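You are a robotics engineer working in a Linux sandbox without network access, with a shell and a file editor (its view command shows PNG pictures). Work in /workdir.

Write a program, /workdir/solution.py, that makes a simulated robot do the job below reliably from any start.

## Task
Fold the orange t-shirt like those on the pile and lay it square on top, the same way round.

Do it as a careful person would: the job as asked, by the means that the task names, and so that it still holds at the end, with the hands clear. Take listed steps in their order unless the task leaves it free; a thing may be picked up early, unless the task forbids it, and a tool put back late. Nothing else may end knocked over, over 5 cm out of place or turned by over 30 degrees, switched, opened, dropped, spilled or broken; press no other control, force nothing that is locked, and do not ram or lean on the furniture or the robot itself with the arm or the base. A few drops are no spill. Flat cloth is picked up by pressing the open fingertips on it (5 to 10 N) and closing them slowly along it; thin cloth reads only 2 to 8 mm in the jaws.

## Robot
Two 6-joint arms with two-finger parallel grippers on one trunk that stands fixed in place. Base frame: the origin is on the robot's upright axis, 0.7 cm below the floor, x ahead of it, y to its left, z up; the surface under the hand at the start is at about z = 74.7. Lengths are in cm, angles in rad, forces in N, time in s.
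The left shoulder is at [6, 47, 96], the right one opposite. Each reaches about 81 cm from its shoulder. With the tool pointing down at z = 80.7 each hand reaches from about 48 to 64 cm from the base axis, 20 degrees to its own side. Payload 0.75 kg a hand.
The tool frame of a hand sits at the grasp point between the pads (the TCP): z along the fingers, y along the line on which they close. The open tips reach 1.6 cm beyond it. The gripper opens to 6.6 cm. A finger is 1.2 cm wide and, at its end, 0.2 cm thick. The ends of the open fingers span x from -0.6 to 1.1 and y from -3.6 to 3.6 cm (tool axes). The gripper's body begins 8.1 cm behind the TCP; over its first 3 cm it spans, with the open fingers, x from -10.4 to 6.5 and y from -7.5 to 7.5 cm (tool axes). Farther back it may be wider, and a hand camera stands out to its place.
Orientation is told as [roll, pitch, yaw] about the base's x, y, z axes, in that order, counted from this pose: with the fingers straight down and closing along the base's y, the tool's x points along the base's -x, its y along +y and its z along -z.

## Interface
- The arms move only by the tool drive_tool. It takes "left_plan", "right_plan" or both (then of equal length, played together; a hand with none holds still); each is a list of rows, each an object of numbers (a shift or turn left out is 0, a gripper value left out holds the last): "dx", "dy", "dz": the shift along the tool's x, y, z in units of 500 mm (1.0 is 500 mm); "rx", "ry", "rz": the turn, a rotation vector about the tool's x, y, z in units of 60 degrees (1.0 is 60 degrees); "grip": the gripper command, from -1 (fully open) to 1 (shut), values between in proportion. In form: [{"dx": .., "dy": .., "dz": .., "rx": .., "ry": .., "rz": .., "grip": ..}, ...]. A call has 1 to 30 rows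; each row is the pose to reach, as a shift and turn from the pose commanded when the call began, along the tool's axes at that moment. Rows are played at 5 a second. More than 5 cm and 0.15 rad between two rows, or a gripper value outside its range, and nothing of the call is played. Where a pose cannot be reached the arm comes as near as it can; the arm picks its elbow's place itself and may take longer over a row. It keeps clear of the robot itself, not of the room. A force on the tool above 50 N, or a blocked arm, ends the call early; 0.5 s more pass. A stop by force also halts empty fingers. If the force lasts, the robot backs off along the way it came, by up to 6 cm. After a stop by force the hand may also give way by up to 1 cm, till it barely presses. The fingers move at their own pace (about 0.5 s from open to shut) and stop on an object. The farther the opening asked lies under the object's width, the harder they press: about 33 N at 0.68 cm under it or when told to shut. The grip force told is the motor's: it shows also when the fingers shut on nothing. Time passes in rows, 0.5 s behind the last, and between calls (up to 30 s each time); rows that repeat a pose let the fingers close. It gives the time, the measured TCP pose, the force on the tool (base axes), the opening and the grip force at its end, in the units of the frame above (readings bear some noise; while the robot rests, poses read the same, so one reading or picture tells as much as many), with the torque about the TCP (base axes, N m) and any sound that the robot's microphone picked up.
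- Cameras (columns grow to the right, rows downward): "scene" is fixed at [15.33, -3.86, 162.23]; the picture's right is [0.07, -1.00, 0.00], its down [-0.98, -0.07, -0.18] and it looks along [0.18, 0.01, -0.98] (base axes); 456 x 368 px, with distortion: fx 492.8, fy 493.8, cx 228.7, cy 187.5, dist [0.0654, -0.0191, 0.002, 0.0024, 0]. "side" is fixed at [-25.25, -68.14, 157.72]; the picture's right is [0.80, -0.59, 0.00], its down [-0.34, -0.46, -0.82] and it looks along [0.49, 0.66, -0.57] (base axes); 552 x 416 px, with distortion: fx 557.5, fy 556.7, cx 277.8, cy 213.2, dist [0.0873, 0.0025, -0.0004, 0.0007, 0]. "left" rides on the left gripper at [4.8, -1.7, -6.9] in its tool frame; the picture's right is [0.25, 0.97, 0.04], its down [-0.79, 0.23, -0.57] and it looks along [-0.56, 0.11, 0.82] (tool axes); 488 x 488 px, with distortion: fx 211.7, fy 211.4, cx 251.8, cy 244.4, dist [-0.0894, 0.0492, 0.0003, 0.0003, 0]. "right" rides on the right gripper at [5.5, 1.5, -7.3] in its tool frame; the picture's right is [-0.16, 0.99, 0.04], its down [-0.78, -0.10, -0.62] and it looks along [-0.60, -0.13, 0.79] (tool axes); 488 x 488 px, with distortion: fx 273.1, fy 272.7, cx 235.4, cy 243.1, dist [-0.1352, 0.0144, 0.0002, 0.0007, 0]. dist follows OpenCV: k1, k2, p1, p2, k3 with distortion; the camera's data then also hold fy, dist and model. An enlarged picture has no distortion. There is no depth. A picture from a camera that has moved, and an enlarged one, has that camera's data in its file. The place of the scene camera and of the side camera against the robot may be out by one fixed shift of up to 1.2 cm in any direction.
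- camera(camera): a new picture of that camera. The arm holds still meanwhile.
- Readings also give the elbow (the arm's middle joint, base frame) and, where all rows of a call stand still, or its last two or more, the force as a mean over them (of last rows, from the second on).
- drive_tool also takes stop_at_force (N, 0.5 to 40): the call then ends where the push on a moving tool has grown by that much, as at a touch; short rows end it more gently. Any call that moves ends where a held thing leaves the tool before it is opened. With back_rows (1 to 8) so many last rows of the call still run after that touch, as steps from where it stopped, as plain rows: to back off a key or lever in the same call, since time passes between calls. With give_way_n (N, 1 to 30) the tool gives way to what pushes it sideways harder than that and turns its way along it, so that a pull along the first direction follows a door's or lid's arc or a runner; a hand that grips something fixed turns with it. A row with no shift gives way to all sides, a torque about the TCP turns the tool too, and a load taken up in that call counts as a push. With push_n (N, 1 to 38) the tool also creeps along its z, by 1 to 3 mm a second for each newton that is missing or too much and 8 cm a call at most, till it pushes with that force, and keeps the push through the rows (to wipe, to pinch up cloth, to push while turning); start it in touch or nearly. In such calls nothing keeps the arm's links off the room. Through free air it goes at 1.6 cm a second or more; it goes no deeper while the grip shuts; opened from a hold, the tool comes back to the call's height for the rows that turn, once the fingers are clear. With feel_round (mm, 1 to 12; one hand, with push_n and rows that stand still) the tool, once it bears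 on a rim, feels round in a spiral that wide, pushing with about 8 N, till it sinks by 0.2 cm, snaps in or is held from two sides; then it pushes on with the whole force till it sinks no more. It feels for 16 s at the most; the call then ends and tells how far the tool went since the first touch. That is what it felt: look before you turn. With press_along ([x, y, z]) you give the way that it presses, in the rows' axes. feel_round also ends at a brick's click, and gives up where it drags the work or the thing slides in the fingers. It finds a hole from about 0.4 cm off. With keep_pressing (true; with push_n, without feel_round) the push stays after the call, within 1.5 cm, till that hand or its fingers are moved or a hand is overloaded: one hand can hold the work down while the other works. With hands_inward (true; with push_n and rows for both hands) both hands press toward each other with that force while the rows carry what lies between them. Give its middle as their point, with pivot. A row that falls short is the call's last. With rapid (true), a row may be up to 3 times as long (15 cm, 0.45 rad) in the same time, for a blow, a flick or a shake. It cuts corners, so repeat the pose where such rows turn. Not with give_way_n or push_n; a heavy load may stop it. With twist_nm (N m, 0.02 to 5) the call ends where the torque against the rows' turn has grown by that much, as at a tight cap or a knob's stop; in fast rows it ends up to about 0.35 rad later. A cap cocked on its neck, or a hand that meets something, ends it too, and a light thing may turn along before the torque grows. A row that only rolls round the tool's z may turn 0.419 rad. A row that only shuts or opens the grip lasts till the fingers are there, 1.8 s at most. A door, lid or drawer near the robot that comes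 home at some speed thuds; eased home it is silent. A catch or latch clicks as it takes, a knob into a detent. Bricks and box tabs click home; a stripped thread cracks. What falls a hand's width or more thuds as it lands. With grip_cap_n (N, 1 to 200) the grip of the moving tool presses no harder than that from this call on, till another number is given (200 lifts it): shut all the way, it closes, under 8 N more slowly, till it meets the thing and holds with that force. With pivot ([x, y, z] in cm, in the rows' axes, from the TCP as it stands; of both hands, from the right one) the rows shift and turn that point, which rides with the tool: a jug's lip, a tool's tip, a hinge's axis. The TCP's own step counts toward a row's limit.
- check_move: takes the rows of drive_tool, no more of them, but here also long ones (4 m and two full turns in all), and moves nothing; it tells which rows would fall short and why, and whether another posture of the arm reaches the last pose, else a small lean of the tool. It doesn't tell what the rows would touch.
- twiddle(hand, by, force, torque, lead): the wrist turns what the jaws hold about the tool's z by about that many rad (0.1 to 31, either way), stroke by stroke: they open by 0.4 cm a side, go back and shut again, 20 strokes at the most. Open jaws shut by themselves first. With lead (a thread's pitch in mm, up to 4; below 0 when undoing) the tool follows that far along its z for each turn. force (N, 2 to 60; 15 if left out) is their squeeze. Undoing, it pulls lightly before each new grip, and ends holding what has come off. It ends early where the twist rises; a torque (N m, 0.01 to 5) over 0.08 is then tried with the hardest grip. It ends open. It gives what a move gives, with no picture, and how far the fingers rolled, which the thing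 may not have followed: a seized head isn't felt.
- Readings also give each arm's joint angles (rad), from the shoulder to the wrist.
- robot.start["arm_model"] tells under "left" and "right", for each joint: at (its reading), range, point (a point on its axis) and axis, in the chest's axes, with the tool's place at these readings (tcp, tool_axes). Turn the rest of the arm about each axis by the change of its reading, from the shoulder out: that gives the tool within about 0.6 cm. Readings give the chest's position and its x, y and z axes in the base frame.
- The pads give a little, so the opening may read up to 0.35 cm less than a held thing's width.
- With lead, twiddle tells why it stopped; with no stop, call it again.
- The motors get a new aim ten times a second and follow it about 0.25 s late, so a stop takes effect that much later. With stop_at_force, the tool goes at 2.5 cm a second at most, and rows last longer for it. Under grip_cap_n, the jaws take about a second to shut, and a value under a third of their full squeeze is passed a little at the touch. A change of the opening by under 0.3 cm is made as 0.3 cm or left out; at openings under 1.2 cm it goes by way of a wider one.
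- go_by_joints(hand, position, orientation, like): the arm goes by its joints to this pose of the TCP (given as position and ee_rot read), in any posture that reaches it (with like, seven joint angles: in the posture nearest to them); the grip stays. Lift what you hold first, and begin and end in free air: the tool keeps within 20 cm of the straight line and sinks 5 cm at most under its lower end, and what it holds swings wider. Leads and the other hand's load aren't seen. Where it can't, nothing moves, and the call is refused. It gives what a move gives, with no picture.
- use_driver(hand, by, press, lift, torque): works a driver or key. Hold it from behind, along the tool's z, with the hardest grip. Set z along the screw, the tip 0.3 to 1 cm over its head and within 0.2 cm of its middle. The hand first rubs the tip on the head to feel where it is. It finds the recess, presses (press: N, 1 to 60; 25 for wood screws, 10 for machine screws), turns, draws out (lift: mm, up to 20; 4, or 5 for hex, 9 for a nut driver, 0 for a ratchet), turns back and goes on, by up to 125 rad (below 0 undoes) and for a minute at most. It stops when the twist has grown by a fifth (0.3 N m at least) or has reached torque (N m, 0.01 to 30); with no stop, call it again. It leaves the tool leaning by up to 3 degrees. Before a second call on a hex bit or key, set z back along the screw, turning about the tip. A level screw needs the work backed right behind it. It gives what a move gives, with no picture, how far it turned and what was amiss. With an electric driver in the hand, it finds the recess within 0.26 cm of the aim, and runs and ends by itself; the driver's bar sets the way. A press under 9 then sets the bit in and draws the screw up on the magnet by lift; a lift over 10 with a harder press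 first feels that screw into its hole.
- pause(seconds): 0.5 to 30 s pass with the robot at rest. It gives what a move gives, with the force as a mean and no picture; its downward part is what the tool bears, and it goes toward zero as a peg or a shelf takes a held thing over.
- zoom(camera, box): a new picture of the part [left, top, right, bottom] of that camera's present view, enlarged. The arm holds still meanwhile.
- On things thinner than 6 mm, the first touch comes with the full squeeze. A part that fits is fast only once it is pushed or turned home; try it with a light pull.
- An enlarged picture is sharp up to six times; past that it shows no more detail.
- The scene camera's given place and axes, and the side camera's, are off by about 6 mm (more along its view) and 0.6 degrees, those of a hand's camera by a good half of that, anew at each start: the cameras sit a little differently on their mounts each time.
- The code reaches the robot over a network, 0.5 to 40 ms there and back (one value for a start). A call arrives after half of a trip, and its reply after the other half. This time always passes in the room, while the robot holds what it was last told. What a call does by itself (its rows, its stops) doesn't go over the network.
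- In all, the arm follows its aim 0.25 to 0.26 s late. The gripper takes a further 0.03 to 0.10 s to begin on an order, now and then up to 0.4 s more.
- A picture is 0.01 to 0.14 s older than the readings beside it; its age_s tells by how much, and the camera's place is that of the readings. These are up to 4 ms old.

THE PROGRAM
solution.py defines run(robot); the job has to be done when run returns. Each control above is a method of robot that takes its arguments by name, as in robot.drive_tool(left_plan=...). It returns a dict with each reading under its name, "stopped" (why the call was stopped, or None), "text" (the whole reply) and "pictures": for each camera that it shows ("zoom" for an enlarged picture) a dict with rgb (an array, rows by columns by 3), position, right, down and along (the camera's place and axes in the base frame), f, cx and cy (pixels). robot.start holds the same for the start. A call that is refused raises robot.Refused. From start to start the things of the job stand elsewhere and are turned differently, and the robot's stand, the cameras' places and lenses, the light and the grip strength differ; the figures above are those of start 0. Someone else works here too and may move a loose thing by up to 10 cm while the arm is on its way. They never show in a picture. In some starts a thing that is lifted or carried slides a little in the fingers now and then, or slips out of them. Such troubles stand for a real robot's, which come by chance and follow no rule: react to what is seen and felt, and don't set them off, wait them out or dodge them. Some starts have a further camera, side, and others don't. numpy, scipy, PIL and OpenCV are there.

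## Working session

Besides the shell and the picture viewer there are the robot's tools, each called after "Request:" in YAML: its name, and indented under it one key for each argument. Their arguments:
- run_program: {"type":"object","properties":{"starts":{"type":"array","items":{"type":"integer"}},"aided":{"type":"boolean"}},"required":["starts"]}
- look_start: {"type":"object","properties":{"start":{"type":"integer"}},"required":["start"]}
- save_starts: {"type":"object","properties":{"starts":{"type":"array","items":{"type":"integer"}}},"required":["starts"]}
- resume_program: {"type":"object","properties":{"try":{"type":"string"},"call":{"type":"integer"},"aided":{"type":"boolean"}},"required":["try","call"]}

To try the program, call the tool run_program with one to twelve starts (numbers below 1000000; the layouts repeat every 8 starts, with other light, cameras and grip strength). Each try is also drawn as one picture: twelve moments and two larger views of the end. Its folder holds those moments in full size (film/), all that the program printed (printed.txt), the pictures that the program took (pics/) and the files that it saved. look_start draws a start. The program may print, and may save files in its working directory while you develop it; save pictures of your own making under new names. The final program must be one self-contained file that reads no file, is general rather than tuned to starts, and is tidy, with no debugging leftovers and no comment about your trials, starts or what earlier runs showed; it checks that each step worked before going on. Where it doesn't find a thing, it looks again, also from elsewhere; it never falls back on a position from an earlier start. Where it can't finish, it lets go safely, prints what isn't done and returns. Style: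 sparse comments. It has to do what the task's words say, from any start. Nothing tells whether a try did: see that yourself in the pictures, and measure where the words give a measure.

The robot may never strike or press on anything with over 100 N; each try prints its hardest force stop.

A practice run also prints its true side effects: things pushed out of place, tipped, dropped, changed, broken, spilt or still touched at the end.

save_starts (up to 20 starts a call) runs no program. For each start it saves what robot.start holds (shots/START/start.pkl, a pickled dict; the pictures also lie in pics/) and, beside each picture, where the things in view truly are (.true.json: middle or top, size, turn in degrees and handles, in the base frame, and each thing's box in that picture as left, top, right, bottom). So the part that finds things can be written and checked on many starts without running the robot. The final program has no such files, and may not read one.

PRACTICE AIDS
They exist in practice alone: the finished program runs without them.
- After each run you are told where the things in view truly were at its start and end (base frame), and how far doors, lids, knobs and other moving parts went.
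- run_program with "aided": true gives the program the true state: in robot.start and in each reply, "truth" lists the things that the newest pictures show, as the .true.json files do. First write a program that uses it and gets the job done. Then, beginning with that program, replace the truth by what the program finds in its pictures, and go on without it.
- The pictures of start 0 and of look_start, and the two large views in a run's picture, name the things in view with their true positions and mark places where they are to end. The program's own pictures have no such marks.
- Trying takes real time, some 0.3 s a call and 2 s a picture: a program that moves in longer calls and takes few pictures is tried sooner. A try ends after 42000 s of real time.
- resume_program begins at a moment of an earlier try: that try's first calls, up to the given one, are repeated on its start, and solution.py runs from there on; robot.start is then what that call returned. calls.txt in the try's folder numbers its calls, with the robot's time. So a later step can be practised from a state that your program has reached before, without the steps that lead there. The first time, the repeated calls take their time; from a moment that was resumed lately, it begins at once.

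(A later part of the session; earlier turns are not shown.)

```bash
cd /workdir/dev; cat stack.py main.py
```

```text
GYRATION = 7.7
HOLDS = 5.5, 7, 6.2
WAIST = -8, -6, -4
SCOOP_DEPTH, SCOOP_BITE = 4, 3.2
ROCK = .44
SCOOP_LEAN = 1.05
PUSH_TILTS = (*np.arange(.4, .9, .02), *np.arange(.38, .08, -.02))


class Top:
    """What a round of views shows on and round the pile, in the pile's frame."""

    def __init__(self, bench, views, pile=None):
        register(views[1:], bench.known, bench.z, .01, rough=False)
        self.views, self.pile, self.table = views, pile or bench.pile, bench.top
        self.level = bench.z + self.pile.height + 2
        self.half = np.array([self.pile.length, self.pile.width]) / 2
        self.heights, self.inside = relief(views, bench.z, self.pile.pose), (self.half - abs(PATCH)).min(-1)

    @property
    def roughness(self):
        return np.std((self.heights - ndimage.gaussian_filter(self.heights, 10))[self.inside > 4])

    def silhouette(self, views):
        for view in views:
            view.classify(self.level, self.table)
        return self.pile.pose.local(GRID[morph(Sight(views, self.level, polygon(self.pile.corners())).mask, cv2.MORPH_OPEN, .8)])

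    def waist(self, view):
        """How far cloth goes to the left and to the right at the waist; NaN where the picture ends before it does."""
        along, across = self.silhouette([view]).T
        sides = np.array([side * np.mean([np.max(side * across[abs(along - place) < .3], initial=0) for place in WAIST])
                          for side in (1, -1)])
        shown = [sample(view.seen * 1., self.pile.pose.world([[place, beyond] for place in WAIST])).min() > .5
                 for beyond in sides + 2 * APART]
        return np.where(shown, sides, np.nan)

    def overhangs(self, view):
        """How far cloth goes beyond the pile's collar end and beyond its other end."""
        along = self.silhouette([view])[:, 0]
        return np.array([along.max(initial=0), -along.min(initial=0)]) - self.half[0]

    def print_in(self, views):
        """How far the print lies ahead of its due place and to the left of it, and its turn; NaN for what no view shows."""
        for view in views:
            view.classify(self.level + 1, self.table)
        found = np.ma.masked_invalid([find_print(view, self.pile) for view in views])
        return np.ma.median(found, 0).filled(np.nan) + [PRINT_OFFSET, 0, 0]


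class Stacker(Folder):
    """Bringing the pile to where both hands reach it, laying the folded shirt on it and pushing it back."""

    def packet(self, sight, pose):
        """Pose of the folded shirt's middle, and its length."""
        pose = Pose(*middle(sight.mask), pose.angle)
        places = np.arange(-7, 8)
        for _ in range(2):
            sides, ends = sight.sides_at(pose, places), sight.ends_at(pose, places, 0)
            skew = (np.polyfit(places, sides.mean(1), 1)[0] - np.polyfit(places, ends[:, 1], 1)[0]) / 2
            pose = pose.shifted(0, sides.mean(), skew)
        length, widths = np.percentile(ends[:, 0], 80) - ends[:, 1].mean(), sides[:, 0] - sides[:, 1] - abs(pose.axes[0, 1])
        log('packet', pose.origin, np.degrees(pose.angle), 'size %.1f %.1f' % (length, widths.mean()), 'fill %.2f' % (sight.area / length / widths.mean()), ends.T[:, ::2].round(1).tolist(), sides.T[:, ::2].round(1).tolist(), self.tee and (self.tee['corners'], self.tee['top_z'] - self.z))  #D
        expect(abs(length - 1 - self.pile.length) < 3 and -3.1 < widths.mean() - self.pile.width < 2.7
               and .85 < sight.area / length / widths.mean() < 1.06, 'the shirt is not folded to size')
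        return pose.shifted(ends[:, 1].mean() + length / 2), length

    def push_course(self, goal):
        """Poses of the pile on an arc towards the goal, and the pose, in the pile's frame, of the fingers that drive it so."""
        pile = self.pile
        shift = distance(goal.origin, pile.centre)
        spin = np.clip(wrap(goal.angle - pile.angle), -.09 * shift, .09 * shift)
        poses, course, curvature = pile.pose.arc(goal.origin, spin)
        way, across = frame(course)
        lines = np.outer(np.array([-2.9, 2.9]) - GYRATION ** 2 * curvature, across)
        depths = (np.array([pile.length, pile.width]) / 2 + np.sign(way) * lines) / np.maximum(abs(way), 1e-6)
        contacts = lines - np.outer(depths.min(1), way)
        return poses, Pose(*contacts.mean(0), heading(contacts[1] - contacts[0]) - np.pi / 2)

    def push_route(self, hand, poses, fingers):
        """Poses of the hand for as much of that course as it can reach."""
        route = []
        flip = abs(wrap(poses[len(poses) // 2].angle + fingers.angle - hand.outward(self.pile.centre))) > 1.9
        for pose, gap in [(poses[0], 2.8), *((pose, -.4) for pose in poses)]:
            spot, yaw = at(pose.world(fingers.world([-gap, 0])), self.z + 1.4), pose.angle + fingers.angle
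            rot = hand.first_to_reach([spot], (upright(yaw, tilt) @ turn(flip * np.pi * UP) for tilt in PUSH_TILTS))
            if rot is None:
                break
            route.append((spot - TIP * rot[:, 2], rot))
        return route

    def push_pile(self, goal, whole=False):
        """Push low against the pile's side with the open fingers, as far as one hand can; False if none can."""
        poses, fingers = self.push_course(goal)
        hand, route = max(((h, self.push_route(h, poses, fingers)) for h in self.hands), key=lambda choice: len(choice[1]))
        log('push', self.pile.centre, round(np.degrees(self.pile.angle)), 'to', goal.origin, round(np.degrees(goal.angle)), 'fingers', fingers.origin, round(np.degrees(fingers.angle)), len(poses), hand.name, len(route) - 1)  #D
        if len(route) <= (len(poses) if whole else min(len(poses), 3)):
            return False
        (start, rot), *route = route
        above = at(start, self.z + 26), upright(hand.outward(start)), OPEN
        self.rig.move({hand: [above, (start + 13 * UP, rot), (start + 3 * UP, rot)]}, rest=1)
        self.rig.steer({hand: (start, rot)})
        self.rig.move({hand: [(pos + hand.lag * UP, rot) for pos, rot in route]})
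        self.rig.steer({hand: route[-1]})
        back = hand.pos - hand.lag * [1, 1, 0] - at(3.5 * frame(poses[len(route) - 1].angle + fingers.angle)[0], -1)
        self.rig.move({hand: [(back, None), (back + 15 * UP, None)]})
        self.pile = self.pile.moved(poses[len(route) - 1])
        return True

    def slide_pile(self, goal):
        pile = self.pile
        beyond = Pose(*goal.origin + 2.5 * unit(goal.origin - pile.centre), goal.angle + .1 * wrap(goal.angle - pile.angle))
        self.slide(self.right, [pile.pose, beyond], pile.height + 2 * self.covered, 4)
        self.pile = pile.moved(goal)

    def make_room(self, sight):
        """Slide the pile aside if it stands where the shirt is to be spread."""
        for _ in range(3):
            if self.pile_edge < -28.5:
                break
            self.slide_pile(Pose(max(self.pile.centre[0], self.near_edge(-30, -50) + 13), -43, 0))
            sight = self.look('room', PILE_STATIONS)
        return sight

    def pile_at(self, pose, within, angle):
        return distance(pose.origin, self.pile.centre) < within and abs(wrap(pose.angle - self.pile.angle)) < angle

    def return_pile(self):
        """Bring the pile back to where it stood; where no hand reaches all the way, the left passes it to the right."""
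        for _ in range(6):
            if self.pile_at(self.home, 2.2, .3):
                break
            x, y = self.pile.centre
            pushed = self.covered and distance(self.home.origin, self.pile.centre) > 1.5 and (
                self.push_pile(self.home, whole=y > -18) or (y > -20 and self.push_pile(Pose(min(x, 40), -22.5, 0))))
            if not pushed:
                if self.covered and self.pile_at(self.home, 4.5, .45):
                    break
                self.slide_pile(self.home)
            self.look('pushed', PILE_STATIONS)
        log('home', self.home.origin, np.degrees(self.home.angle))  #D
        expect(self.pile_at(self.home, 4.5, .45), 'the pile is not back in its place', Failed)

    def tow(self, pose, goal, spin):
        """Draw the folded shirt along an arc by its leading edge, so that it turns without wrinkling."""
        poses, course, curvature = pose.arc(goal, spin)
        aside = np.clip(-GYRATION ** 2 * curvature, -6.3, 6.3)
        spot = np.array([np.sqrt(7 ** 2 - aside ** 2), aside]) @ frame(course)
        poses.append(poses[-1].shifted(*pose.local(poses[1].origin), poses[1].angle - pose.angle))
        log('tow', pose.origin, round(np.degrees(pose.angle)), 'to', goal, round(np.degrees(pose.angle + spin)), 'spot', spot, len(poses))  #D
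        self.slide(self.left, [p.shifted(*spot) for p in poses], 2.2, 3)
        return poses[-2]

    def bring_together(self, pose):
        """Slide the folded shirt, its open end towards the robot, and the pile side by side."""
        place = Pose(max(self.near_edge(12, 34) + 13, 40), 20.5, np.pi)
        stand = Pose(max(self.near_edge(-5, -32) + 12.5, 40), -16, 0)
        for _ in range(7):
            sight = self.look('packet', PILE_STATIONS if self.pile.centre[1] < -20 else ())
            pose, length = self.packet(sight, pose)
            spin = wrap(place.angle - pose.angle + 1) - 1
            shirt_there, pile_there = distance(pose.origin, place.origin) < 3.2 and abs(spin) < .25, self.pile_at(stand, 2.5, .2)
            if shirt_there and pile_there:
                return sight, pose, length
            if spin < -2.1:
                pose = self.tow(pose, place.world([-12, 0]), spin + np.pi / 2)
            elif not shirt_there:
                pose = self.tow(pose, place.origin, spin)
            if not pile_there:
                self.slide_pile(stand)
        raise Setback('the shirt and the pile could not be brought together')

    def holding(self, pose, ahead, span, height, flip=0, gap=0, lean=1):
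        """Poses of both hands, pointing at each other across a line ahead of the pose and rolled about it by flip.

        The span and the height are those of their lower fingertips."""
        poses = {}
        for hand in self.hands:
            rot = turn(-hand.side * lean * at(pose.axes[0], 0)) @ upright(pose.angle + hand.side * flip)
            tip = TIP * rot[:, 2] - (gap / 2 + .3) * np.sign(rot[2, 1]) * rot[:, 1]
            poses[hand] = at(pose.world([ahead, hand.side * span / 2]), self.z + height) - tip, rot
        return poses

    def scoop(self, grip, width):
        """Work a finger under either side of the folded shirt and shut the jaws.

        If a hand has not got all layers, they draw back and False is given."""
        start, under, span = width + 4.5, width - 2 * SCOOP_DEPTH, width - 2 * SCOOP_BITE
        above = self.holding(grip, 0, start + 3, 13, 0, JAWS, SCOOP_LEAN)
        expect(self.rig.move({h: [(pos, rot, OPEN), (pos - 9 * UP, rot)] for h, (pos, rot) in above.items()}, rest=3),
               'an arm could not get to the cloth')
        free = {h: h.force[2] for h in self.hands}
        self.rig.steer(self.holding(grip, 0, start, 1.2, 0, JAWS, SCOOP_LEAN), rest=3)
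        give = {h: h.lag + .8 * UP for h in self.hands}
        free = {h: max(free[h], h.force[2]) for h in self.hands}

        def stage(span, height=0, gap=JAWS, lean=SCOOP_LEAN, rock=0):
            return {h: (pos + give[h], rot @ turn(h.side * rock * UP), opening(gap))
                    for h, (pos, rot) in self.holding(grip, 0, span, height, 0, gap, lean).items()}

        def follow(*stages, **options):
            self.rig.move({h: [stage[h] for stage in stages] for h in self.hands}, step=.8, **options)
            log('tips', [(grip.local(h.lower_tip[:2]).round(1).tolist(), round(float(h.lower_tip[2] - self.z), 2), round(float(h.force[2] - free[h]), 1)) for h in self.hands])  #D

        def skim(apart, least, most, rounds):
            """Lower or raise the fingertips till they rest lightly on the table."""
            for _ in range(rounds):
                pushes = {h: h.force[2] - free[h] for h in self.hands}
                for hand, push in pushes.items():
                    give[hand][2] += -.22 if push < least else np.clip((push - 3) / 25, -.1, .4)
                if all(least <= push < most for push in pushes.values()):
                    break
                follow(stage(apart), rest=2)
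        skim(start, 2.5, 8, 14)

        # Rocking lets the cloth climb the fingers instead of being pushed along.
        rocks = ROCK * np.array([1, -1, 1, -1, 0])
        spans = np.linspace(start, under, 6)
        for last, apart in zip(spans, spans[1:]):
            follow(*(stage(s, rock=rock) for s, rock in zip(np.linspace(last, apart, len(rocks)), rocks)), rapid=True)
            skim(apart, -np.inf, 12, 4)
        self.peek('slid', True)  #D
        follow(stage(span, .3, 3, .95), *[stage(span, 1.3, 0, .85)] * 2)
        self.peek('shut', True)  #D
        if all(h.gap > .45 for h in self.hands):
            return True
        log('MISSED')  #D
        follow(stage(span, .3, 3, .95), stage(span + 2, .3), stage(start + 2, .3))
        return False

    def pick_up(self, pose):
        """Lift the folded shirt by its shoulders; gives its length and width, how much of it hangs down, and the hands' span."""
        for hold in HOLDS:
            sight, pose, length = self.bring_together(pose)
            self.bare = Top(self, sight.views)
            held = np.median(sight.ends_at(pose, range(-7, 8), 0)[:, 0]) - hold
            sides = sight.sides_at(pose, held + np.arange(-1, 2)).mean(0)
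            grip, drop, span = pose.shifted(held, sides.mean(), np.pi), length / 2 + held, np.ptp(sides) - 2 * SCOOP_BITE - .2
            log('held', held, sides)  #D
            if self.scoop(grip, np.ptp(sides)):
                self.carry(self.holding(grip, 0, span, 6, .5), step=1.5)
                self.carry(self.holding(grip, 7, span, 15, 1.3), self.holding(grip, 8, span, drop + 12, 1.6), step=2)
                log('span', span, distance(*(h.fingertips for h in self.hands)))  #D
                return length, np.ptp(sight.sides_at(pose, WAIST).mean(0)), drop, span
        raise Setback('the hands do not get all layers of the folded shirt')

    def drape(self, end, span, drop):
        """Hang the shirt before the pile's edge and draw it over, till the hands stand at the end pose."""
        top, front = self.pile.height, -self.pile.length / 2 - 2 - self.pile.pose.local(end.origin)[0]
        self.carry(self.holding(end, front, span, top + drop + 5, 1.6), step=2.5)
        self.rig.steer(self.holding(end, front, span, top + drop - 4, 1.6), step=2, rest=1)
        for ahead, height, flip in ((-9, drop - 4, 1.9), (-3, drop - 9, 2.3), (0, 1.8, 2.6)):
            self.check_hold(self.hands)
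            self.rig.steer(self.holding(end, ahead, span, top + height, flip), 1 + (ahead == 0), step=1.5)

        # With no strain left in the arms, neither jerks the shirt aside when the other lets go.
        self.carry({h: (at(h.seen_pos, h.pos[2]), None) for h in self.hands})

    def misplacement(self, width):
        """How far the held shirt lies ahead, how far to the left at its waist and at its collar, and its turn."""
        view = self.glance('lain').views[0]
        before, now = self.bare.waist(self.bare.views[0]), self.bare.waist(view)
        *offset, spin = self.bare.print_in([view]) + [.2, 0, -.02]
        ahead, aside = np.nan_to_num(offset)
        bounds = np.where(abs(now) > abs(before) - .6, now - (width + .6) * APART, np.nan)
        jutting = abs(now) > abs(before) + .4
        waist = bounds[jutting].mean() if jutting.any() else np.fmax(np.fmin(.8 * aside, bounds[0]), bounds[1])
        log('MISPLACED lime', np.array([*offset, spin]), 'waist %.1f' % waist, 'sides', before, now, 'bounds', bounds, jutting)  #D
        spin = np.nan_to_num(spin, nan=-waist / 14)
        ends = self.bare.overhangs(view)
        front, rear = np.maximum(ends, 0) * (ends > self.bare.overhangs(self.bare.views[0]) + .3)
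        log('ends', front, rear)  #D
        return .75 * ahead + .35 * (front - rear), waist, aside + PRINT_TO_COLLAR * spin, spin

    def unhand(self, end, span):
        """Draw the fingers out from under the shirt, each while the other hand keeps it in place."""
        def place(hand, ahead, wider, height, flip, gap=0):
            return self.holding(end, ahead, span + wider, self.pile.height + height, flip, gap)[hand]

        def draw_out(hand):
            (opened, rot), (out, _) = place(hand, 0, 0, 1.3, 2.8, 3), place(hand, 3, 13, 2, 2.8, 3)
            self.rig.move({hand: [(opened + hand.lag, rot, opening(3)), (None, None), (out + hand.lag, rot)]}, step=1)
            self.peek('left', True)  #D
        left, right = self.hands
        draw_out(left)
        self.rig.move({left: [place(left, 0, 15, 10, 2.6), (*place(left, -2, -4, 8, 2.6), SHUT), place(left, -2, -4, 5, 2.6)]})
        self.rig.steer({left: place(left, -2, -4, .3, 2.6)}, 1, step=1.5)
        draw_out(right)
        self.rig.move({h: [place(h, -2, wider, 10, 2.6), place(h, -5, 16, 18, 1)] for h, wider in ((left, -4), (right, 16))})

    def lay_on_pile(self, pose):
        """The shirt hangs from its shoulders; drawn over the pile, it comes to lie face up."""
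        length, width, drop, span = self.pick_up(pose)
        self.covered, pile = True, self.pile
        self.carry(self.holding(pile.pose, -pile.length / 2 - 2, span, pile.height + drop + 5, 1.6), step=2.5)
        span = distance(*(h.lower_tip for h in self.hands))
        log('span', span)  #D
        aim = np.array([drop - length / 2 - 1.2, 0, -.06])
        for slack in (1, 1.2, 1.5, np.inf):
            end = pile.pose.shifted(*aim)
            log('AIM', aim)  #D
            self.drape(end, span, drop)
            ahead, waist, collar, spin = self.misplacement(width)
            if np.all(np.abs([ahead, waist, collar, spin]) < slack * np.array([.8, 1.1, 1.7, .12])):
                break
            self.carry(*(self.holding(end, back, span, pile.height + height, flip)
                         for back, height, flip in ((-4, drop - 6, 2.1), (-10, drop + 4, 1.6))), step=2)
            swing = np.clip(aim[2] - .8 * spin, -.3, .2) - aim[2]
            aim -= ahead, .6 * (waist - 12 * swing) + .4 * (collar + 2 * swing), -swing
        self.unhand(end, span)

    def smooth(self, ahead, aside):
        """Stroke the laid shirt from its middle to both sides with the shut fingers, farther and harder towards `aside`."""
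        def places(span, height, shift=0):
            return self.holding(self.bare.pile.pose.shifted(0, shift), ahead, span, self.pile.height + height)
        self.rig.move({h: [(pos + 10 * UP, rot, SHUT), (pos, rot)] for h, (pos, rot) in places(6, 6).items()}, rest=1)
        self.rig.steer(places(6, 1), step=1.5)
        stages = [places(span - abs(aside), height, aside) for span, height in ((13, 1), (18, 3), (19, 12))]

        # The outstretched left arm sinks as it draws back.
        ease = {self.left: .6 - .3 * aside, self.right: .3 * aside}
        self.rig.move({h: [(stage[h][0] + h.lag + ease[h] * UP, stage[h][1]) for stage in stages] for h in self.hands}, step=1)

    def inspect(self):
        return Top(self, self.look('top').views, self.bare.pile)

    def tidy(self):
        """Smooth the laid shirt where it needs it, and make sure that it lies like those below it."""
        now = self.inspect()
        for place in (4, -3):
            _, aside, spin = np.nan_to_num(now.print_in(now.views))
            if now.roughness < .23:
                break
            try: self.check_top(now)  #D
            except Setback as e: log('PRE', e)  #D
            self.smooth(place, np.clip(-.4 - aside - (place + PRINT_OFFSET) * spin, -2.2, 2.2))
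            now = self.inspect()
        self.check_top(now)

    def check_top(self, now):
        cloth, (ahead, aside, spin) = now.silhouette(now.views), now.print_in(now.views)
        thin, thick = np.percentile((now.heights - self.bare.heights)[now.inside > 2.8], [3, 99])
        S = cloth; log('CHECK', S.max(0) - now.half, -S.min(0) - now.half, np.array([ahead, aside, spin, aside + 12 * spin]), np.array([thin, thick, now.roughness]))  #D
        spin = np.nan_to_num(spin)
        expect(np.hypot(ahead, aside) < 2.5, 'the print does not lie as on the pile')
        expect(abs(spin) < .19 and abs(aside + PRINT_TO_COLLAR * spin) < 2.8, 'the shirt does not lie square')
        expect(np.all(abs(cloth) < now.half + 2.3) and np.all(np.ptp(cloth, axis=0) < 2 * now.half + 3.2),
               'the shirt sticks out from the pile')
        expect(np.all(cloth[:, 0] < ahead + now.half[0] + 2.2), 'the hem sticks out beyond the collar')
        expect(.5 < thin and thick < 6.8 and now.roughness < .3, 'the shirt does not lie evenly')

    def clear_pile(self):
        """Lift a badly laid shirt off the pile again, by an edge."""
        hand, bare = self.right, self.bare
        for way in np.array([[1, 0], [0, -1], [0, 1]] * 2):
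            now = self.inspect()
            load = now.heights - np.maximum(bare.heights, bare.pile.height - .5) > 1
            log('load', load[bare.inside > 2].mean())  #D
            if load[bare.inside > 2].mean() < .1:
                self.covered = False
                return
            core = PATCH.reshape(-1, 2)[np.argmax(ndimage.distance_transform_edt(load & (bare.inside > 0)))]
            behind, aside = np.moveaxis((core - PATCH) @ frame(heading(way)).T, -1, 0)
            edge = behind[~load & (behind > 0) & (abs(aside) < .5)].min(initial=14)
            spot = at(bare.pile.pose.world(core - (edge - 1.7) * way), self.z + bare.pile.height + .6)
            pos, rot = hand.touching(spot, upright(bare.pile.angle + np.pi / 2 * way[0]))
            self.rig.move({hand: [(pos + 14 * UP, rot, OPEN), (pos + 5 * UP, rot)]}, rest=1)
            self.rig.steer({hand: (pos, rot)}, 1, step=1.5)
            self.rig.move({hand: [(None, None, opening(gap)) for gap in (5, 3.5, 2, 0, 0)]})
            if THIN < hand.gap < 1.6:
                self.rig.move({hand: [(pos + 14 * UP, rot)]}, step=2)
                self.snap('lifted', 'side' if 'side' in self.robot.start['pictures'] else 'scene', spot + [5, 0, 3], 44)  #D
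            self.release()
        raise Failed('the shirt does not lie neatly on the pile')
STEPS = 90
TIME_FOR_RETRIES, TIME_FOR_A_TRY = 24000, 6500


class Job(Stacker):
    def __init__(self, robot):
        super().__init__(robot)
        self.lead = None
        self.hem_lays, self.fresh = 0, True
        self.deadline = time.monotonic() + TIME_FOR_RETRIES

    def insist(self, step, *arguments):
        """Repeat a step whose pinch came up empty."""
        for _ in range(2):
            try:
                return step(*arguments)
            except Missed:
                log('MISSED')  #D
                self.release()
        return step(*arguments)

    def lies_ready(self, sight, body):
        hem = body.pose.world(HEM_MIDDLE)
        collar_free = body.slopes.mean() - 2 * max(0, body.lacking.max() - 1) > 3.2 - self.hem_lays
        return (body.fit > .88 and body.spans.min() > 18.5 and collar_free and not sight.face_up
                and abs(body.pose.angle) < .15 and abs(hem[1]) < 3.5 and abs(body.pose.world([-17, 0])[1]) < 4
                and -3 < hem[0] - self.hem_line < 2.5)

    def unfold(self, sight, body):
        """Take the hem corners if they lie free, else the cuffs, else any tip; begin anew if the hem has not helped."""
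        sides = find_sides(sight) if sight.area > 650 else []
        if self.hem_lays > 2:
            body, sides, self.lead = None, [], None
        ring = outline(sight.mask)
        hems = [body.hems] if body and body.fit > .85 else []
        cuffs = [body.cuffs] if body and body.fit > .72 and body.spans.min() > 21 else []
        cuffs += [(s.cuff, ring[np.argmax(distance(ring, s.hem))]) for s in sides if distance(ring, s.hem).max() > 46]
        log('SIDES', [(s.sign, s.cuff.round().tolist(), s.hem.round().tolist(), False) for s in sides], 'up', sight.face_up)  #D

        def take(pairs):
            return any(distance(*tips) > 20 and self.take_tips(sight, sorted(tips, key=lambda tip: -tip[1])) for tips in pairs)
        lays, self.hem_lays = self.hem_lays, 0
        if take(hems):
            log('DO open_out')  #D
            wrong_face = sight.face_up and abs(body.pose.angle) < 1.2 and sight.area > 1350
            self.open_out(wrong_face)
            self.hem_lays = 1 if wrong_face else lays + 1
        elif take(cuffs):
            log('DO lay_taut')  #D
            self.lay_taut()
        else:
            log('DO loosen')  #D
            self.loosen(sight, sides)
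        self.misses, self.fresh = [], True

    def advance(self, sight):
        """Take the shirt one step on; True once it lies on the pile."""
        body = find_body(sight) if sight.area > 750 else None
        if body: log('BODY', body.pose.world(HEM_MIDDLE), round(np.degrees(wrap(body.pose.angle))), 'fit %.2f surplus %d' % (body.fit, body.surplus), body.spans, body.lacking, body.slopes, sight.face_up)  #D
        if not (body and self.fresh and self.lies_ready(sight, body)):
            self.unfold(sight, body)
            return False
        log('DO fold')  #D
        self.fresh = False
        for hand, height in zip(self.hands, (2, 2.5)):
            self.fold_sleeve(hand, sight, body.pose, height)
        self.insist(self.fold_corners, body.pose)
        self.lay_on_pile(self.insist(self.fold_hem, body.pose))
        self.tidy()
        log('PASSED')  #D
        return True

    def fold_onto_pile(self):
        sight = self.survey()
        for _ in range(STEPS):
            try:
                if self.advance(self.make_room(sight)):
                    return
            except (Setback, self.robot.Refused) as trouble:
                log('SETBACK', trouble)  #D
                print('Setback:', trouble)
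                self.release()
                self.lead = None
                if self.covered:
                    expect(time.monotonic() < self.deadline, trouble, Failed)
                    self.clear_pile()
            if time.monotonic() > self.deadline + TIME_FOR_A_TRY:
                break
            sight = self.look('open')
        raise Failed('the shirt is not folded')

    def attempt(self, step):
        try:
            step()
        except Exception as trouble:
            print('Not done:', trouble)
            import traceback; log('FAILED', trouble, traceback.format_exc())  #D
            self.release()


def run(robot):
    job = Job(robot)
    job.attempt(job.fold_onto_pile)
    if job.home:
        job.attempt(job.return_pile)
    job.park(job.hands)
    log('DONE'); job.pile and job.snap('end', 'scene', at(job.pile.centre, job.z + 7), 34)  #D
    pickle.dump(TRACK, open('track.pkl', 'wb')); log('real', time.time() - T0)  #D
TIME_FOR_RETRIES, TIME_FOR_A_TRY = 6500, 2000  #D
```

```bash
cd /workdir/dev; cat job.py fold.py
```

```text
STATIONS = ((34, 21, 119, -.035), (37.5, 20, 120, .15), (41, 19, 120, .34))
PILE_STATIONS = ((44, 44, 120, .3), (36, 46, 119, 0))
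SEARCH_STATIONS = ((54, 36, 118, .45), (48, 13, 116, .4))
FOLDED = Block((0, 0), 0, 21.5, 19.5, 5.6)
THIN = .1
BITE = 3.9
import os, re; VAR = int(np.random.default_rng().integers(1000)); log('VAR', VAR, os.getcwd())  #D


class Failed(Exception):
    """The job cannot be finished."""


class Setback(Exception):
    """A step did not work; the shirt has to be looked at anew."""


class Missed(Setback):
    """A pinch caught nothing; the shirt still lies as it did."""


def expect(condition, trouble, kind=Setback):
    if not condition:
        raise kind(trouble)


class Bench:
    """Looking at the table, and the ways in which the hands handle cloth on it."""

    def __init__(self, robot):
        self.robot, self.rig = robot, Rig(robot)
        self.hands = self.left, self.right = self.rig.hands
        self.pile, self.home, self.covered, self.misses = None, None, False, []
        self.count = 0; self.truth = {}  #D

    def tiles(self, camera):
        rows, columns = self.robot.start['pictures'][camera]['rgb'].shape[:2]
        w, h = columns // 2 + 6, rows // 2 + 6
        boxes = [[u, v, u + w, v + h] for v in ((0, rows - h) if camera == 'scene' else (0,)) for u in (0, columns - w)]
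        replies = [self.robot.zoom(camera=camera, box=box) for box in boxes]
        self.truth.update({(t['name'], round(t['top_z']) if 'folded' in t['name'] else 0): t for r in replies for t in r.get('truth') or []})  #D
        return [reply['pictures']['zoom'] for reply in replies]

    def park(self, hands):
        routes = {}
        for hand in hands:
            raised, home = at(hand.pos, max(hand.pos[2], 100)), np.array([30, 45 * hand.side, 112])
            routes[hand] = [(raised, hand.unrolled), ((raised + home) / 2, upright(hand.outward(raised))), (home, DOWN, OPEN)]
        if not self.rig.move(routes):
            for hand in hands:
                hand.pos, hand.rot = routes[hand][-1][:2]
        for hand in hands:
            self.rig.settle(hand)

    def shoot(self, further):
        self.truth = {}  #D
        self.park(self.hands)
        views = [View(self.tiles('scene'))]
        for station in STATIONS + further:
            x, y, z, tilt = station
            hands = [self.right] if station in PILE_STATIONS else self.hands
            self.rig.move({h: [((x, y * h.side, z), upright(0, tilt))] for h in hands}, rest=1)
            views += [View(self.tiles(h.name), (h.seen_pos, h.seen_rot)) for h in hands]
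        return views

    def survey(self):
        """Line the cameras up, find the table by sight and touch, and find the pile."""
        self.known = views = self.shoot(PILE_STATIONS)
        z, links = register(views, [], 74.7, 2)
        self.table = find_table(views, np.concatenate([pairs[:, 0] for _, _, pairs in links]))
        self.top = polygon(self.table)
        for view in views:
            view.classify(z, self.top)
        self.z = self.touch(views, z)
        log('table z %.2f stereo %.2f' % (self.z, z), self.table.round(0).tolist())  #D
        self.rig.floor = self.z - .6
        links = register(views, [], self.z, .1, rough=False)[1]
        log('links', [sum(len(p) for a, b, p in links if v in (a, b)) for v in views])  #D
        sight = self.interpret(views, 'survey')
        self.home = self.pile.pose
        return sight

    def touch(self, views, z):
        room = ndimage.distance_transform_edt(self.top & ~np.any([v.cloth for v in views], 0)) / SCALE
        hand = self.left
        merit = np.minimum(room, 10) - .3 * abs(distance(GRID, hand.shoulder[:2]) - 46) - 9 * (GRID[..., 0] < 32)
        spot = GRID.reshape(-1, 2)[np.argmax(merit)]
        self.rig.move({hand: [(at(spot, z + 20), DOWN), (at(spot, z + TIP + 4), DOWN)]})
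        for _ in range(4):
            self.rig.move({hand: [(at(spot, z + TIP - 5), DOWN)]}, step=.5, stop_at_force=6)
            height = hand.seen_pos[2]
            self.rig.move({hand: [(hand.pos - .4 * UP, DOWN)]})
            if hand.seen_pos[2] > height - .25:
                self.rig.move({hand: [(at(spot, z + 20), DOWN)]})
                return height - TIP
        raise Failed('the table was not felt')

    def look(self, tag, further=()):
        views = self.shoot(further)
        for view, known in zip(views, self.known):
            view.error = known.error
        register(views[len(self.known):], self.known, self.z, .01)
        return self.interpret(views, tag)

    def glance(self, tag):
        """A look with the fixed camera alone, while the hands stay where they are."""
        view = View(self.tiles('scene'))
        view.error = self.known[0].error
        view.classify(self.z, self.top)
        sight = Sight([view], self.z, self.top, self.pile)
        self.dump(sight, tag)  #D
        return sight

    def interpret(self, views, tag):
        for view in views:
            view.classify(self.z, self.top)
        pile = follow_block(views, self.z, self.pile) if self.covered else find_block(views, self.z, FOLDED, self.pile and self.pile.centre)
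        if pile and (not self.pile or self.pile.guessed or distance(pile.centre, self.pile.centre) > 1.5 or len(views) >= len(self.known)):
            self.pile = pile
            log('pile', pile.centre, round(np.degrees(pile.angle)), np.array([pile.length, pile.width, pile.height]))  #D
        sight = Sight(views, self.z, self.top, self.pile)
        missing = 'pile' if not self.pile or self.pile.guessed else 'shirt' if sight.area < 100 and not self.covered else None
        if self.pile: self.dump(sight, tag)  #D
        if missing and len(views) <= len(self.known):
            return self.look(tag, PILE_STATIONS + SEARCH_STATIONS)
        expect(not missing, f'the {missing} was not found', Failed)
        return sight

    def dump(self, sight, tag):  #D
        self.count += 1; V = sight.views  #D
        self.tee = self.truth.get(('orange t-shirt', 0)); t = self.tee or {}  #D
        log('LOOK', self.count, tag, 'area %.0f' % sight.area, t.get('own_corners'), t.get('neck'), t.get('lies_open'), 'real %.0f' % (time.time() - T0))  #D
        slabs = sorted((t for t in self.truth.values() if 'folded' in t['name']), key=lambda t: -t['top_z']); log(' slabs', [t['centre'][:2] for t in slabs])  #D
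        if self.covered and slabs and t: P = Pose(*slabs[0]['centre'][:2], self.pile.angle); log(' true', P.local(np.array(t['corners'])[:, :2]).round(1).tolist(), 'pile', P.local(np.array(slabs[0]['corners'])[:, :2]).round(1).tolist(), 'neck', P.local(t['neck'][:2]), 'thick %.1f' % (t['top_z'] - slabs[0]['top_z']))  #D
        pack = [([{k: (cv2.imencode('.jpg', v, [cv2.IMWRITE_JPEG_QUALITY, 96])[1] if k == 'rgb' else v) for k, v in tile.items()} for tile in v.tiles], v.tool, v.error) for v in V]  #D
        pickle.dump(dict(views=pack, z=self.z, table=self.table, pile=self.pile.__dict__, truth=list(self.truth.values()), mask=np.packbits(sight.mask)), open('look%02d_%s.pkl' % (self.count, tag), 'wb'))  #D
        W = [v.seen * (1 / (1 + (distance(GRID, v.origin[:2]) / (v.origin[2] - self.z) * 3) ** 2)) ** 4 * (v.rgb.max(2) > 40) for v in V]  #D
        im = (sum(v.rgb * w[..., None] for v, w in zip(V, W)) / np.maximum(sum(W), 1e-12)[..., None]).clip(0, 255).astype('u1')  #D
        cv2.imwrite('look%02d_%s.jpg' % (self.count, tag), im[..., ::-1])  #D

    def snap(self, tag, camera, point, size):  #D
        r_ = self.robot.camera(camera=camera); c = r_['pictures'][camera]; d = np.asarray(point) - c['position']; w = d @ c['along']  #D
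        u, v, r = c['cx'] + c['f'] * (d @ c['right']) / w, c['cy'] + c['f'] * (d @ c['down']) / w, min(c['f'] * size / 2 / abs(w), 180)  #D
        u, v = np.clip(u, r, c['rgb'].shape[1] - r), np.clip(v, r, c['rgb'].shape[0] - r)  #D
        im = self.robot.zoom(camera=camera, box=[int(u - r), int(v - r), int(u + r), int(v + r)])['pictures']['zoom']['rgb']  #D
        t = next((t for t in r_.get('truth') or [] if 'own_corners' in t), None); t and log(' snap', tag, t['own_corners'], t['neck'], [h.gap for h in self.hands])  #D
        self.count += 1; cv2.imwrite('snap%02d_%s.jpg' % (self.count, tag), (im if camera in ('scene', 'side') else im[::-1, ::-1])[..., ::-1])  #D

    def watch(self, hand, eye, target):  #D
        d = np.subtract(target, eye); far = distance(hand.pos, eye) > 1  #D
        if far: self.rig.move({hand: [(at(eye, 104), upright(heading(d), .3), OPEN), (eye, upright(heading(d), np.pi / 2 + np.arcsin(unit(d)[2]) - .1))]})  #D

    def peek(self, tag, always=False):  #D
        if always:  #D
            c = (self.left.fingertips + self.right.fingertips) / 2  #D
            self.snap(tag, 'scene', at(c, (c[2] + self.z) / 2), 40)  #D
            for h in self.hands: self.snap(tag, h.name, h.fingertips, 16)  #D
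        elif tag in ('hung', 'lifted', 'above', 'half', 'lain'):  #D
            c = (self.left.fingertips + self.right.fingertips) / 2  #D
            self.snap(tag, 'side' if 'side' in self.robot.start['pictures'] else 'scene', at(c, (c[2] + self.z) / 2), 60 if tag in ('hung', 'taut') else 44)  #D

    def near_edge(self, *ys):
        return np.interp(ys, self.table[[0, 3], 1], self.table[[0, 3], 0]).max()

    @property
    def hem_line(self):
        return max(self.near_edge(-14, 14) + 1.5, 26.5)

    @property
    def pile_edge(self):
        return self.pile.corners()[:, 1].max()

    def carry(self, *stages, **options):
        """Move hands that hold cloth through stages, each of which has a pose for every hand."""
        expect(self.rig.move({h: [stage[h] for stage in stages] for h in stages[0]}, **options), 'an arm could not follow')
        self.check_hold(stages[0])

    def check_hold(self, hands, kind=Setback):
        expect(all(THIN < h.gap < 2.5 for h in hands), 'a hand has no hold of the cloth', kind)

    def pinch_rot(self, hand, spot, way):
        """If reach allows, the sweeping finger touches first and the arm has room to press."""
        for lean, depth in ((.08, 2), (0, 0)):
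            rot = hand.pinching([at(xy, self.z - depth) for xy in (spot, spot - 2.6 * way)], way, lean)
            if rot is not None:
                return rot

    def pinch(self, grips, gap=4.6, rots=None, tries=2):
        """grips: for each hand the spot where its fingers are to meet, and the way in which one of them sweeps there."""
        rots, sweeps, above = dict(rots or {}), {}, {}
        for hand, (spot, way) in grips.items():
            rot = rots.setdefault(hand, self.pinch_rot(hand, spot, way))
            log('pinch', hand.name, spot, round(np.degrees(heading(way))), None if rot is None else np.degrees(Rot.from_matrix(rot @ DOWN.T).as_euler('xyz')).round())  #D
            expect(rot is not None, 'the cloth is out of reach')
            sweeps[hand] = gap / 2 * at(rot[:2, 1] * (1 if rot[:2, 1] @ way > 0 else -1), -abs(rot[2, 1]))
            above[hand] = at(spot, self.z) - sweeps[hand] - (TIP + .9) * rot[:, 2]

        # Coming from behind takes up the joints' friction before the sweep begins.
        behind = {h: above[h] - 2 * unit(at(sweeps[h], 0)) for h in grips}
        routes = {h: [(behind[h] + 14 * UP, rots[h], opening(gap)), (behind[h] + 3.3 * UP, rots[h])] for h in grips}
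        self.misses += [spot for spot, _ in grips.values()]
        expect(self.rig.move(routes, rest=1), 'an arm could not get to the cloth')
        self.rig.steer({h: (above[h], rots[h]) for h in grips})
        self.press([{h: (h.pos + t * sweeps[h], h.rot, opening((1 - t) * gap)) for h in grips}
                    for t in (0, 0, *np.linspace(0, 1, 7), 1)], 6)
        empty = {h: (spot + 1.6 * way, way) for h, (spot, way) in grips.items() if h.gap <= THIN}
        self.misses[-len(grips):] = [grips[h][0] for h in empty]
        if empty and tries > 1:
            self.let_go(empty)
            self.pinch(empty, gap, rots, tries - 1)
        self.check_hold(grips, Missed)

    def press(self, rows, force):
        before = {h: h.seen_pos - h.pos for h in rows[0]}
        if self.rig.play(rows, push_n=force):
            for hand in before:
                hand.pos = hand.pos + hand.rot[:, 2] * (.2 - (hand.lag + before[hand]) @ hand.rot[:, 2])
                hand.adrift = True

    def stroke(self, hand, rows, force):
        """Set the fingertips down and keep them pressed through these rows."""
        pos, rot, grip = rows[0]
        expect(self.rig.move({hand: [(pos + 12 * UP, rot, grip), (pos + 3.5 * UP, rot)]}, rest=1), 'an arm could not get to the cloth')
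        self.rig.steer({hand: (pos + .5 * UP, rot)})
        offset = hand.pos - pos - min(.3 * force, 1.2) * UP
        path = [{hand: (hand.pos, hand.rot, hand.grip)}]
        for pos, rot, grip in rows[:1] * 2 + rows:
            path += between(path[-1], {hand: (pos + offset, hand.reaching(pos + offset, rot, .3), grip)}, 4.9, .148)
        self.press(path[:30], force)

    def lift_off(self, hands):
        self.rig.move({h: [(h.pos - at(h.lag, -3), None), (h.pos - at(h.lag, -12), None)] for h in hands}, step=2)

    def slide(self, hand, poses, height, force):
        """Slide folded cloth with the open fingertips, pressed on it and led through these poses."""
        farthest = max(poses, key=lambda p: distance(p.origin, hand.shoulder[:2]))
        yaw = hand.outward(farthest.origin) - farthest.angle
        stages = [{hand: (at(p.origin, self.z + height + TIP), upright(yaw + p.angle), OPEN)} for p in poses]
        rows = stages[:1] + [row for a, b in zip(stages, stages[1:]) for row in between(a, b, 2, .12)]
        self.stroke(hand, [row[hand] for row in rows], force)
        self.lift_off([hand])

    def let_go(self, hands, gap=4.5):
        self.rig.move({h: [(None, None, opening(gap)), (None, None), (h.pos + 10 * UP, None)] for h in hands})

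    def release(self):
        """Open both hands, after setting down what they still carry, away from the pile."""
        aloft = self.z + (5 if self.covered else 16)
        holder = next((h for h in self.hands if h.grip > .9 and h.gap > THIN and h.seen_pos[2] > aloft), None)
        others = [h for h in self.hands if h is not holder]
        self.let_go(others, JAWS)
        self.park(others)
        if holder:
            spot = (42, 26) if holder is self.left else (38, 11)
            rot, high = upright(holder.outward(spot)), self.z + 45
            self.rig.move({holder: [(at(holder.pos, high), holder.unrolled), (at(spot, high), rot), (at(spot, self.z + 9), rot)]})
            self.let_go([holder], JAWS)
            self.park([holder])
TAPER = 1.1
SLACK = 10.2


class Folder(Spreader):
    """Folding the open shirt: both sides in, then the hem up to the collar."""

    def fold_over(self, hands, creases, targets, heights, way, rots):
        """Carry the pinched edges over their creases to the targets, and wipe them flat there."""
        for share, rounds in ((1, 2), (.35, 1), (0, 1)):
            spots, levels = targets + share * (creases - targets), heights + share * (.85 * distance(creases, targets) + .3)
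            goals = {h: h.touching(at(xy, self.z + level), rot) for h, xy, level, rot in zip(hands, spots, levels, rots)}
            self.rig.steer(goals, rounds, step=2)
            self.check_hold(hands)
            log('over', [(h.fingertips - at(xy, self.z)).round(1).tolist() for h, xy in zip(hands, spots)])  #D
        self.peek('over')  #D
        wipes = [min(5, 1.4 * (73.5 - distance(xy, h.shoulder[:2]))) for h, xy in zip(hands, targets)]
        self.rig.move({h: [(h.pos + at(.3 * way, 0), rot, opening(2.5)), (h.pos + at(wipe * way, .6), rot)]
                       for h, rot, wipe in zip(hands, rots, wipes)}, step=.9)
        self.peek('wiped')  #D

        # Drawn back along their length, the fingers do not fork the cloth up again.
        clear = {h: h.pos + 1.5 * UP - 4 * h.rot[:, 2] for h in hands}
        self.rig.move({h: [(clear[h], None, opening(4)), (clear[h] + 6 * UP, rot)] for h, rot in zip(hands, rots)}, step=2)

    @property
    def fold_line(self):
        return (self.pile.width + FOLDED.width) / 4 - .95

    def fold_sleeve(self, hand, sight, pose, height):
        """Fold a side in by its sleeve, taken as near to the shoulder as the hand can carry it over."""
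        way, line = -hand.side * pose.axes[1], self.fold_line
        places = np.arange(-12.5, -19, -.5)
        edges = abs(sight.sides_at(pose, places)[:, self.hands.index(hand)])
        flaps = np.minimum(edges - 3.2, 20.5) - line
        courses = np.array([pose.world(np.column_stack([places - .6 * i, hand.side * (line + (1 - i) * flaps)])) for i in range(3)])
        best = np.argmin(np.maximum(0, edges.max() - 3 - edges) + 2 * np.maximum(0, distance(courses[2], hand.shoulder[:2]) - 71.5))
        (spot, crease, target), flap = courses[:, [best]], flaps[best]
        log('sleeve', hand.side, pose.local(spot), line, target)  #D
        self.pinch({hand: (spot[0], way)}, gap=5)

        # The more cloth the jaws have gathered, the shorter is the flap.
        target += (np.clip(18 * (.28 - hand.gap), -2.5, 2) + .25 * (9.3 - flap)) * way
        self.fold_over([hand], crease, target, height, way, [upright(2 * pose.angle - hand.yaw, .5)])
        self.park([hand])

    def fold_corners(self, pose):
        """With the sleeves folded in, let the hem corners follow."""
        sight = self.look('half')
        edges = np.median(abs(sight.sides_at(pose, range(-19, -5))), 0)
        log('half', abs(sight.sides_at(pose, range(-19, -5))).T[:, ::2].round(1).tolist(), self.fold_line)  #D
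        expect(abs(edges - self.fold_line - .2).max() < 2.3, 'a sleeve is not folded in')
        ring, hem = pose.local(outline(sight.mask)), sight.ends_at(pose, (7, -7), -35)[:, 1]
        for hand, edge, end in zip(self.hands, edges, hem):
            way, line = -hand.side * pose.axes[1], (edge + self.fold_line) / 2 - TAPER
            tip = ring[np.argmax(ring @ [-.8, hand.side])] * [1, hand.side]
            if tip[1] < line + 3:
                continue
            held = tip + [1.9, -2.8]
            spot, target = (pose.world([[a, hand.side * c]]) for a, c in (held, (end + 2.8, 2 * line - held[1])))
            log('corner', hand.side, pose.local(spot), pose.local(target))  #D
            self.pinch({hand: (spot[0], way)})
            rot = turn(.45 * hand.side * at(pose.axes[0], 0)) @ upright(pose.angle)
            self.fold_over([hand], (spot + target) / 2, target, 1.9, way, [rot])
            self.park([hand])

    def draw_nearer(self, pose, held, ends, rots, strip):
        """Draw the strip by its raised hem till the hands reach the ends, and into view if need be; gives its new pose."""
        def raised(draw):
            return {h: h.touching(at(spot, self.z + 22), rots[h]) for h, spot in zip(self.hands, pose.world(held + [SLACK - draw, 0]))}

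        def in_view(draw):
            return sample(self.known[0].seen * 1., pose.world([[1 - draw, 7], [1 - draw, -7]])).min() > .5
        shoulders = [h.shoulder[:2] for h in self.hands]
        draws = [d for d in np.arange(5, 12.5, .5) if distance(pose.world(ends - [d, 0]), shoulders).max() < 69.3] or [13]
        self.carry(raised(2), step=2.5)
        self.rig.steer(raised(next((d for d in draws if in_view(d - 1.5)), draws[0])), step=2)
        self.check_hold(self.hands)
        drawn = np.mean([p[0] - pose.local(h.fingertips[:2])[0] for h, p in zip(self.hands, held)]) + SLACK
        n0 = self.tee.get('neck', 0) if self.tee else 0  #D
        sight, short = self.glance('drawn'), 0
        collar = np.median(sight.ends_at(pose, range(-7, 8), -drawn - 6)[:, 0]) + .65
        if in_view(-collar) and abs(collar + drawn) < 4:
            short = collar + drawn
        chest = np.arange(-11, -4)
        moves = sight.sides_at(pose, chest + short - drawn) - strip.sides_at(pose, chest)
        moves = moves[abs(moves[:, 0] - moves[:, 1]) < .7]
        log('drawn', drawn, 'true', self.tee and pose.local(n0[:2]) - pose.local(self.tee['neck'][:2]), 'seen', collar, 'short', short, 'moves', moves.mean(1))  #D
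        return pose.shifted(max(short, 1.5 * short) - drawn, np.median(moves) if len(moves) > 2 else 0)

    def fold_hem(self, pose):
        sight = self.look('strip')
        places = np.arange(-43, -5)
        slope, offset = np.polyfit(places[9:] + 20, sight.sides_at(pose, places[9:]).mean(1), 1)
        pose = pose.shifted(-20, offset, .6 * slope)
        pose = pose.shifted(sight.ends_at(pose, np.arange(-7, 8), 0)[:, 0].reshape(3, 5).max(1)[::2].mean())
        edges = sight.sides_at(pose, places)
        widths = edges[:, 0] - edges[:, 1]
        span = max(widths[1:5].mean() - 4.6, 9.6)
        across = edges[1:5].mean() + span * APART
        hems = np.array([np.percentile(sight.ends_at(pose, c + np.arange(-2, 2.1, .5), -30)[:, 1], 30) for c in across])
        log('strip', pose.origin, np.degrees(pose.angle), 'widths', widths[::3], 'middles', edges.mean(1)[::3], 'hems', hems)  #D
        expect(-4 < widths[-18:].mean() - self.pile.width < 1.3 and widths.max() < self.pile.width + 2.2 and widths[2:].min() > 13,
               'the sides are not folded to width')
        held, way = np.column_stack([hems + 4.8, across]), pose.axes[0]
        held[:, 0] += np.maximum(0, self.near_edge(-6, 6) + 6.5 - pose.world(held)[:, 0])

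        # The hands stand back to back; they lean, if the robot's front lets them, so that the outer fingers scrape up every layer.
        lean = np.clip((pose.world(held)[:, 0].min() - 29.1) / 10, -.25, .12)
        rots = {h: upright(pose.angle + 1.45 * h.side, -.22) for h in self.hands}
        self.pinch({h: (spot, way) for h, spot in zip(self.hands, pose.world(held))}, 6.2,
                   {h: turn(-lean * at(pose.axes[1], 0)) @ rot for h, rot in rots.items()})
        self.peek('hem')  #D
        held[:, 1] += APART
        ends = np.column_stack([hems.min() + .25 - held[:, 0], held[:, 1] - across.mean() + edges[-18:].mean()])
        pose = self.draw_nearer(pose, held, ends, rots, sight)
        self.fold_over(self.hands, pose.world((held + ends) / 2), pose.world(ends), (3.4, 3.4), way, rots.values())
        return pose
```

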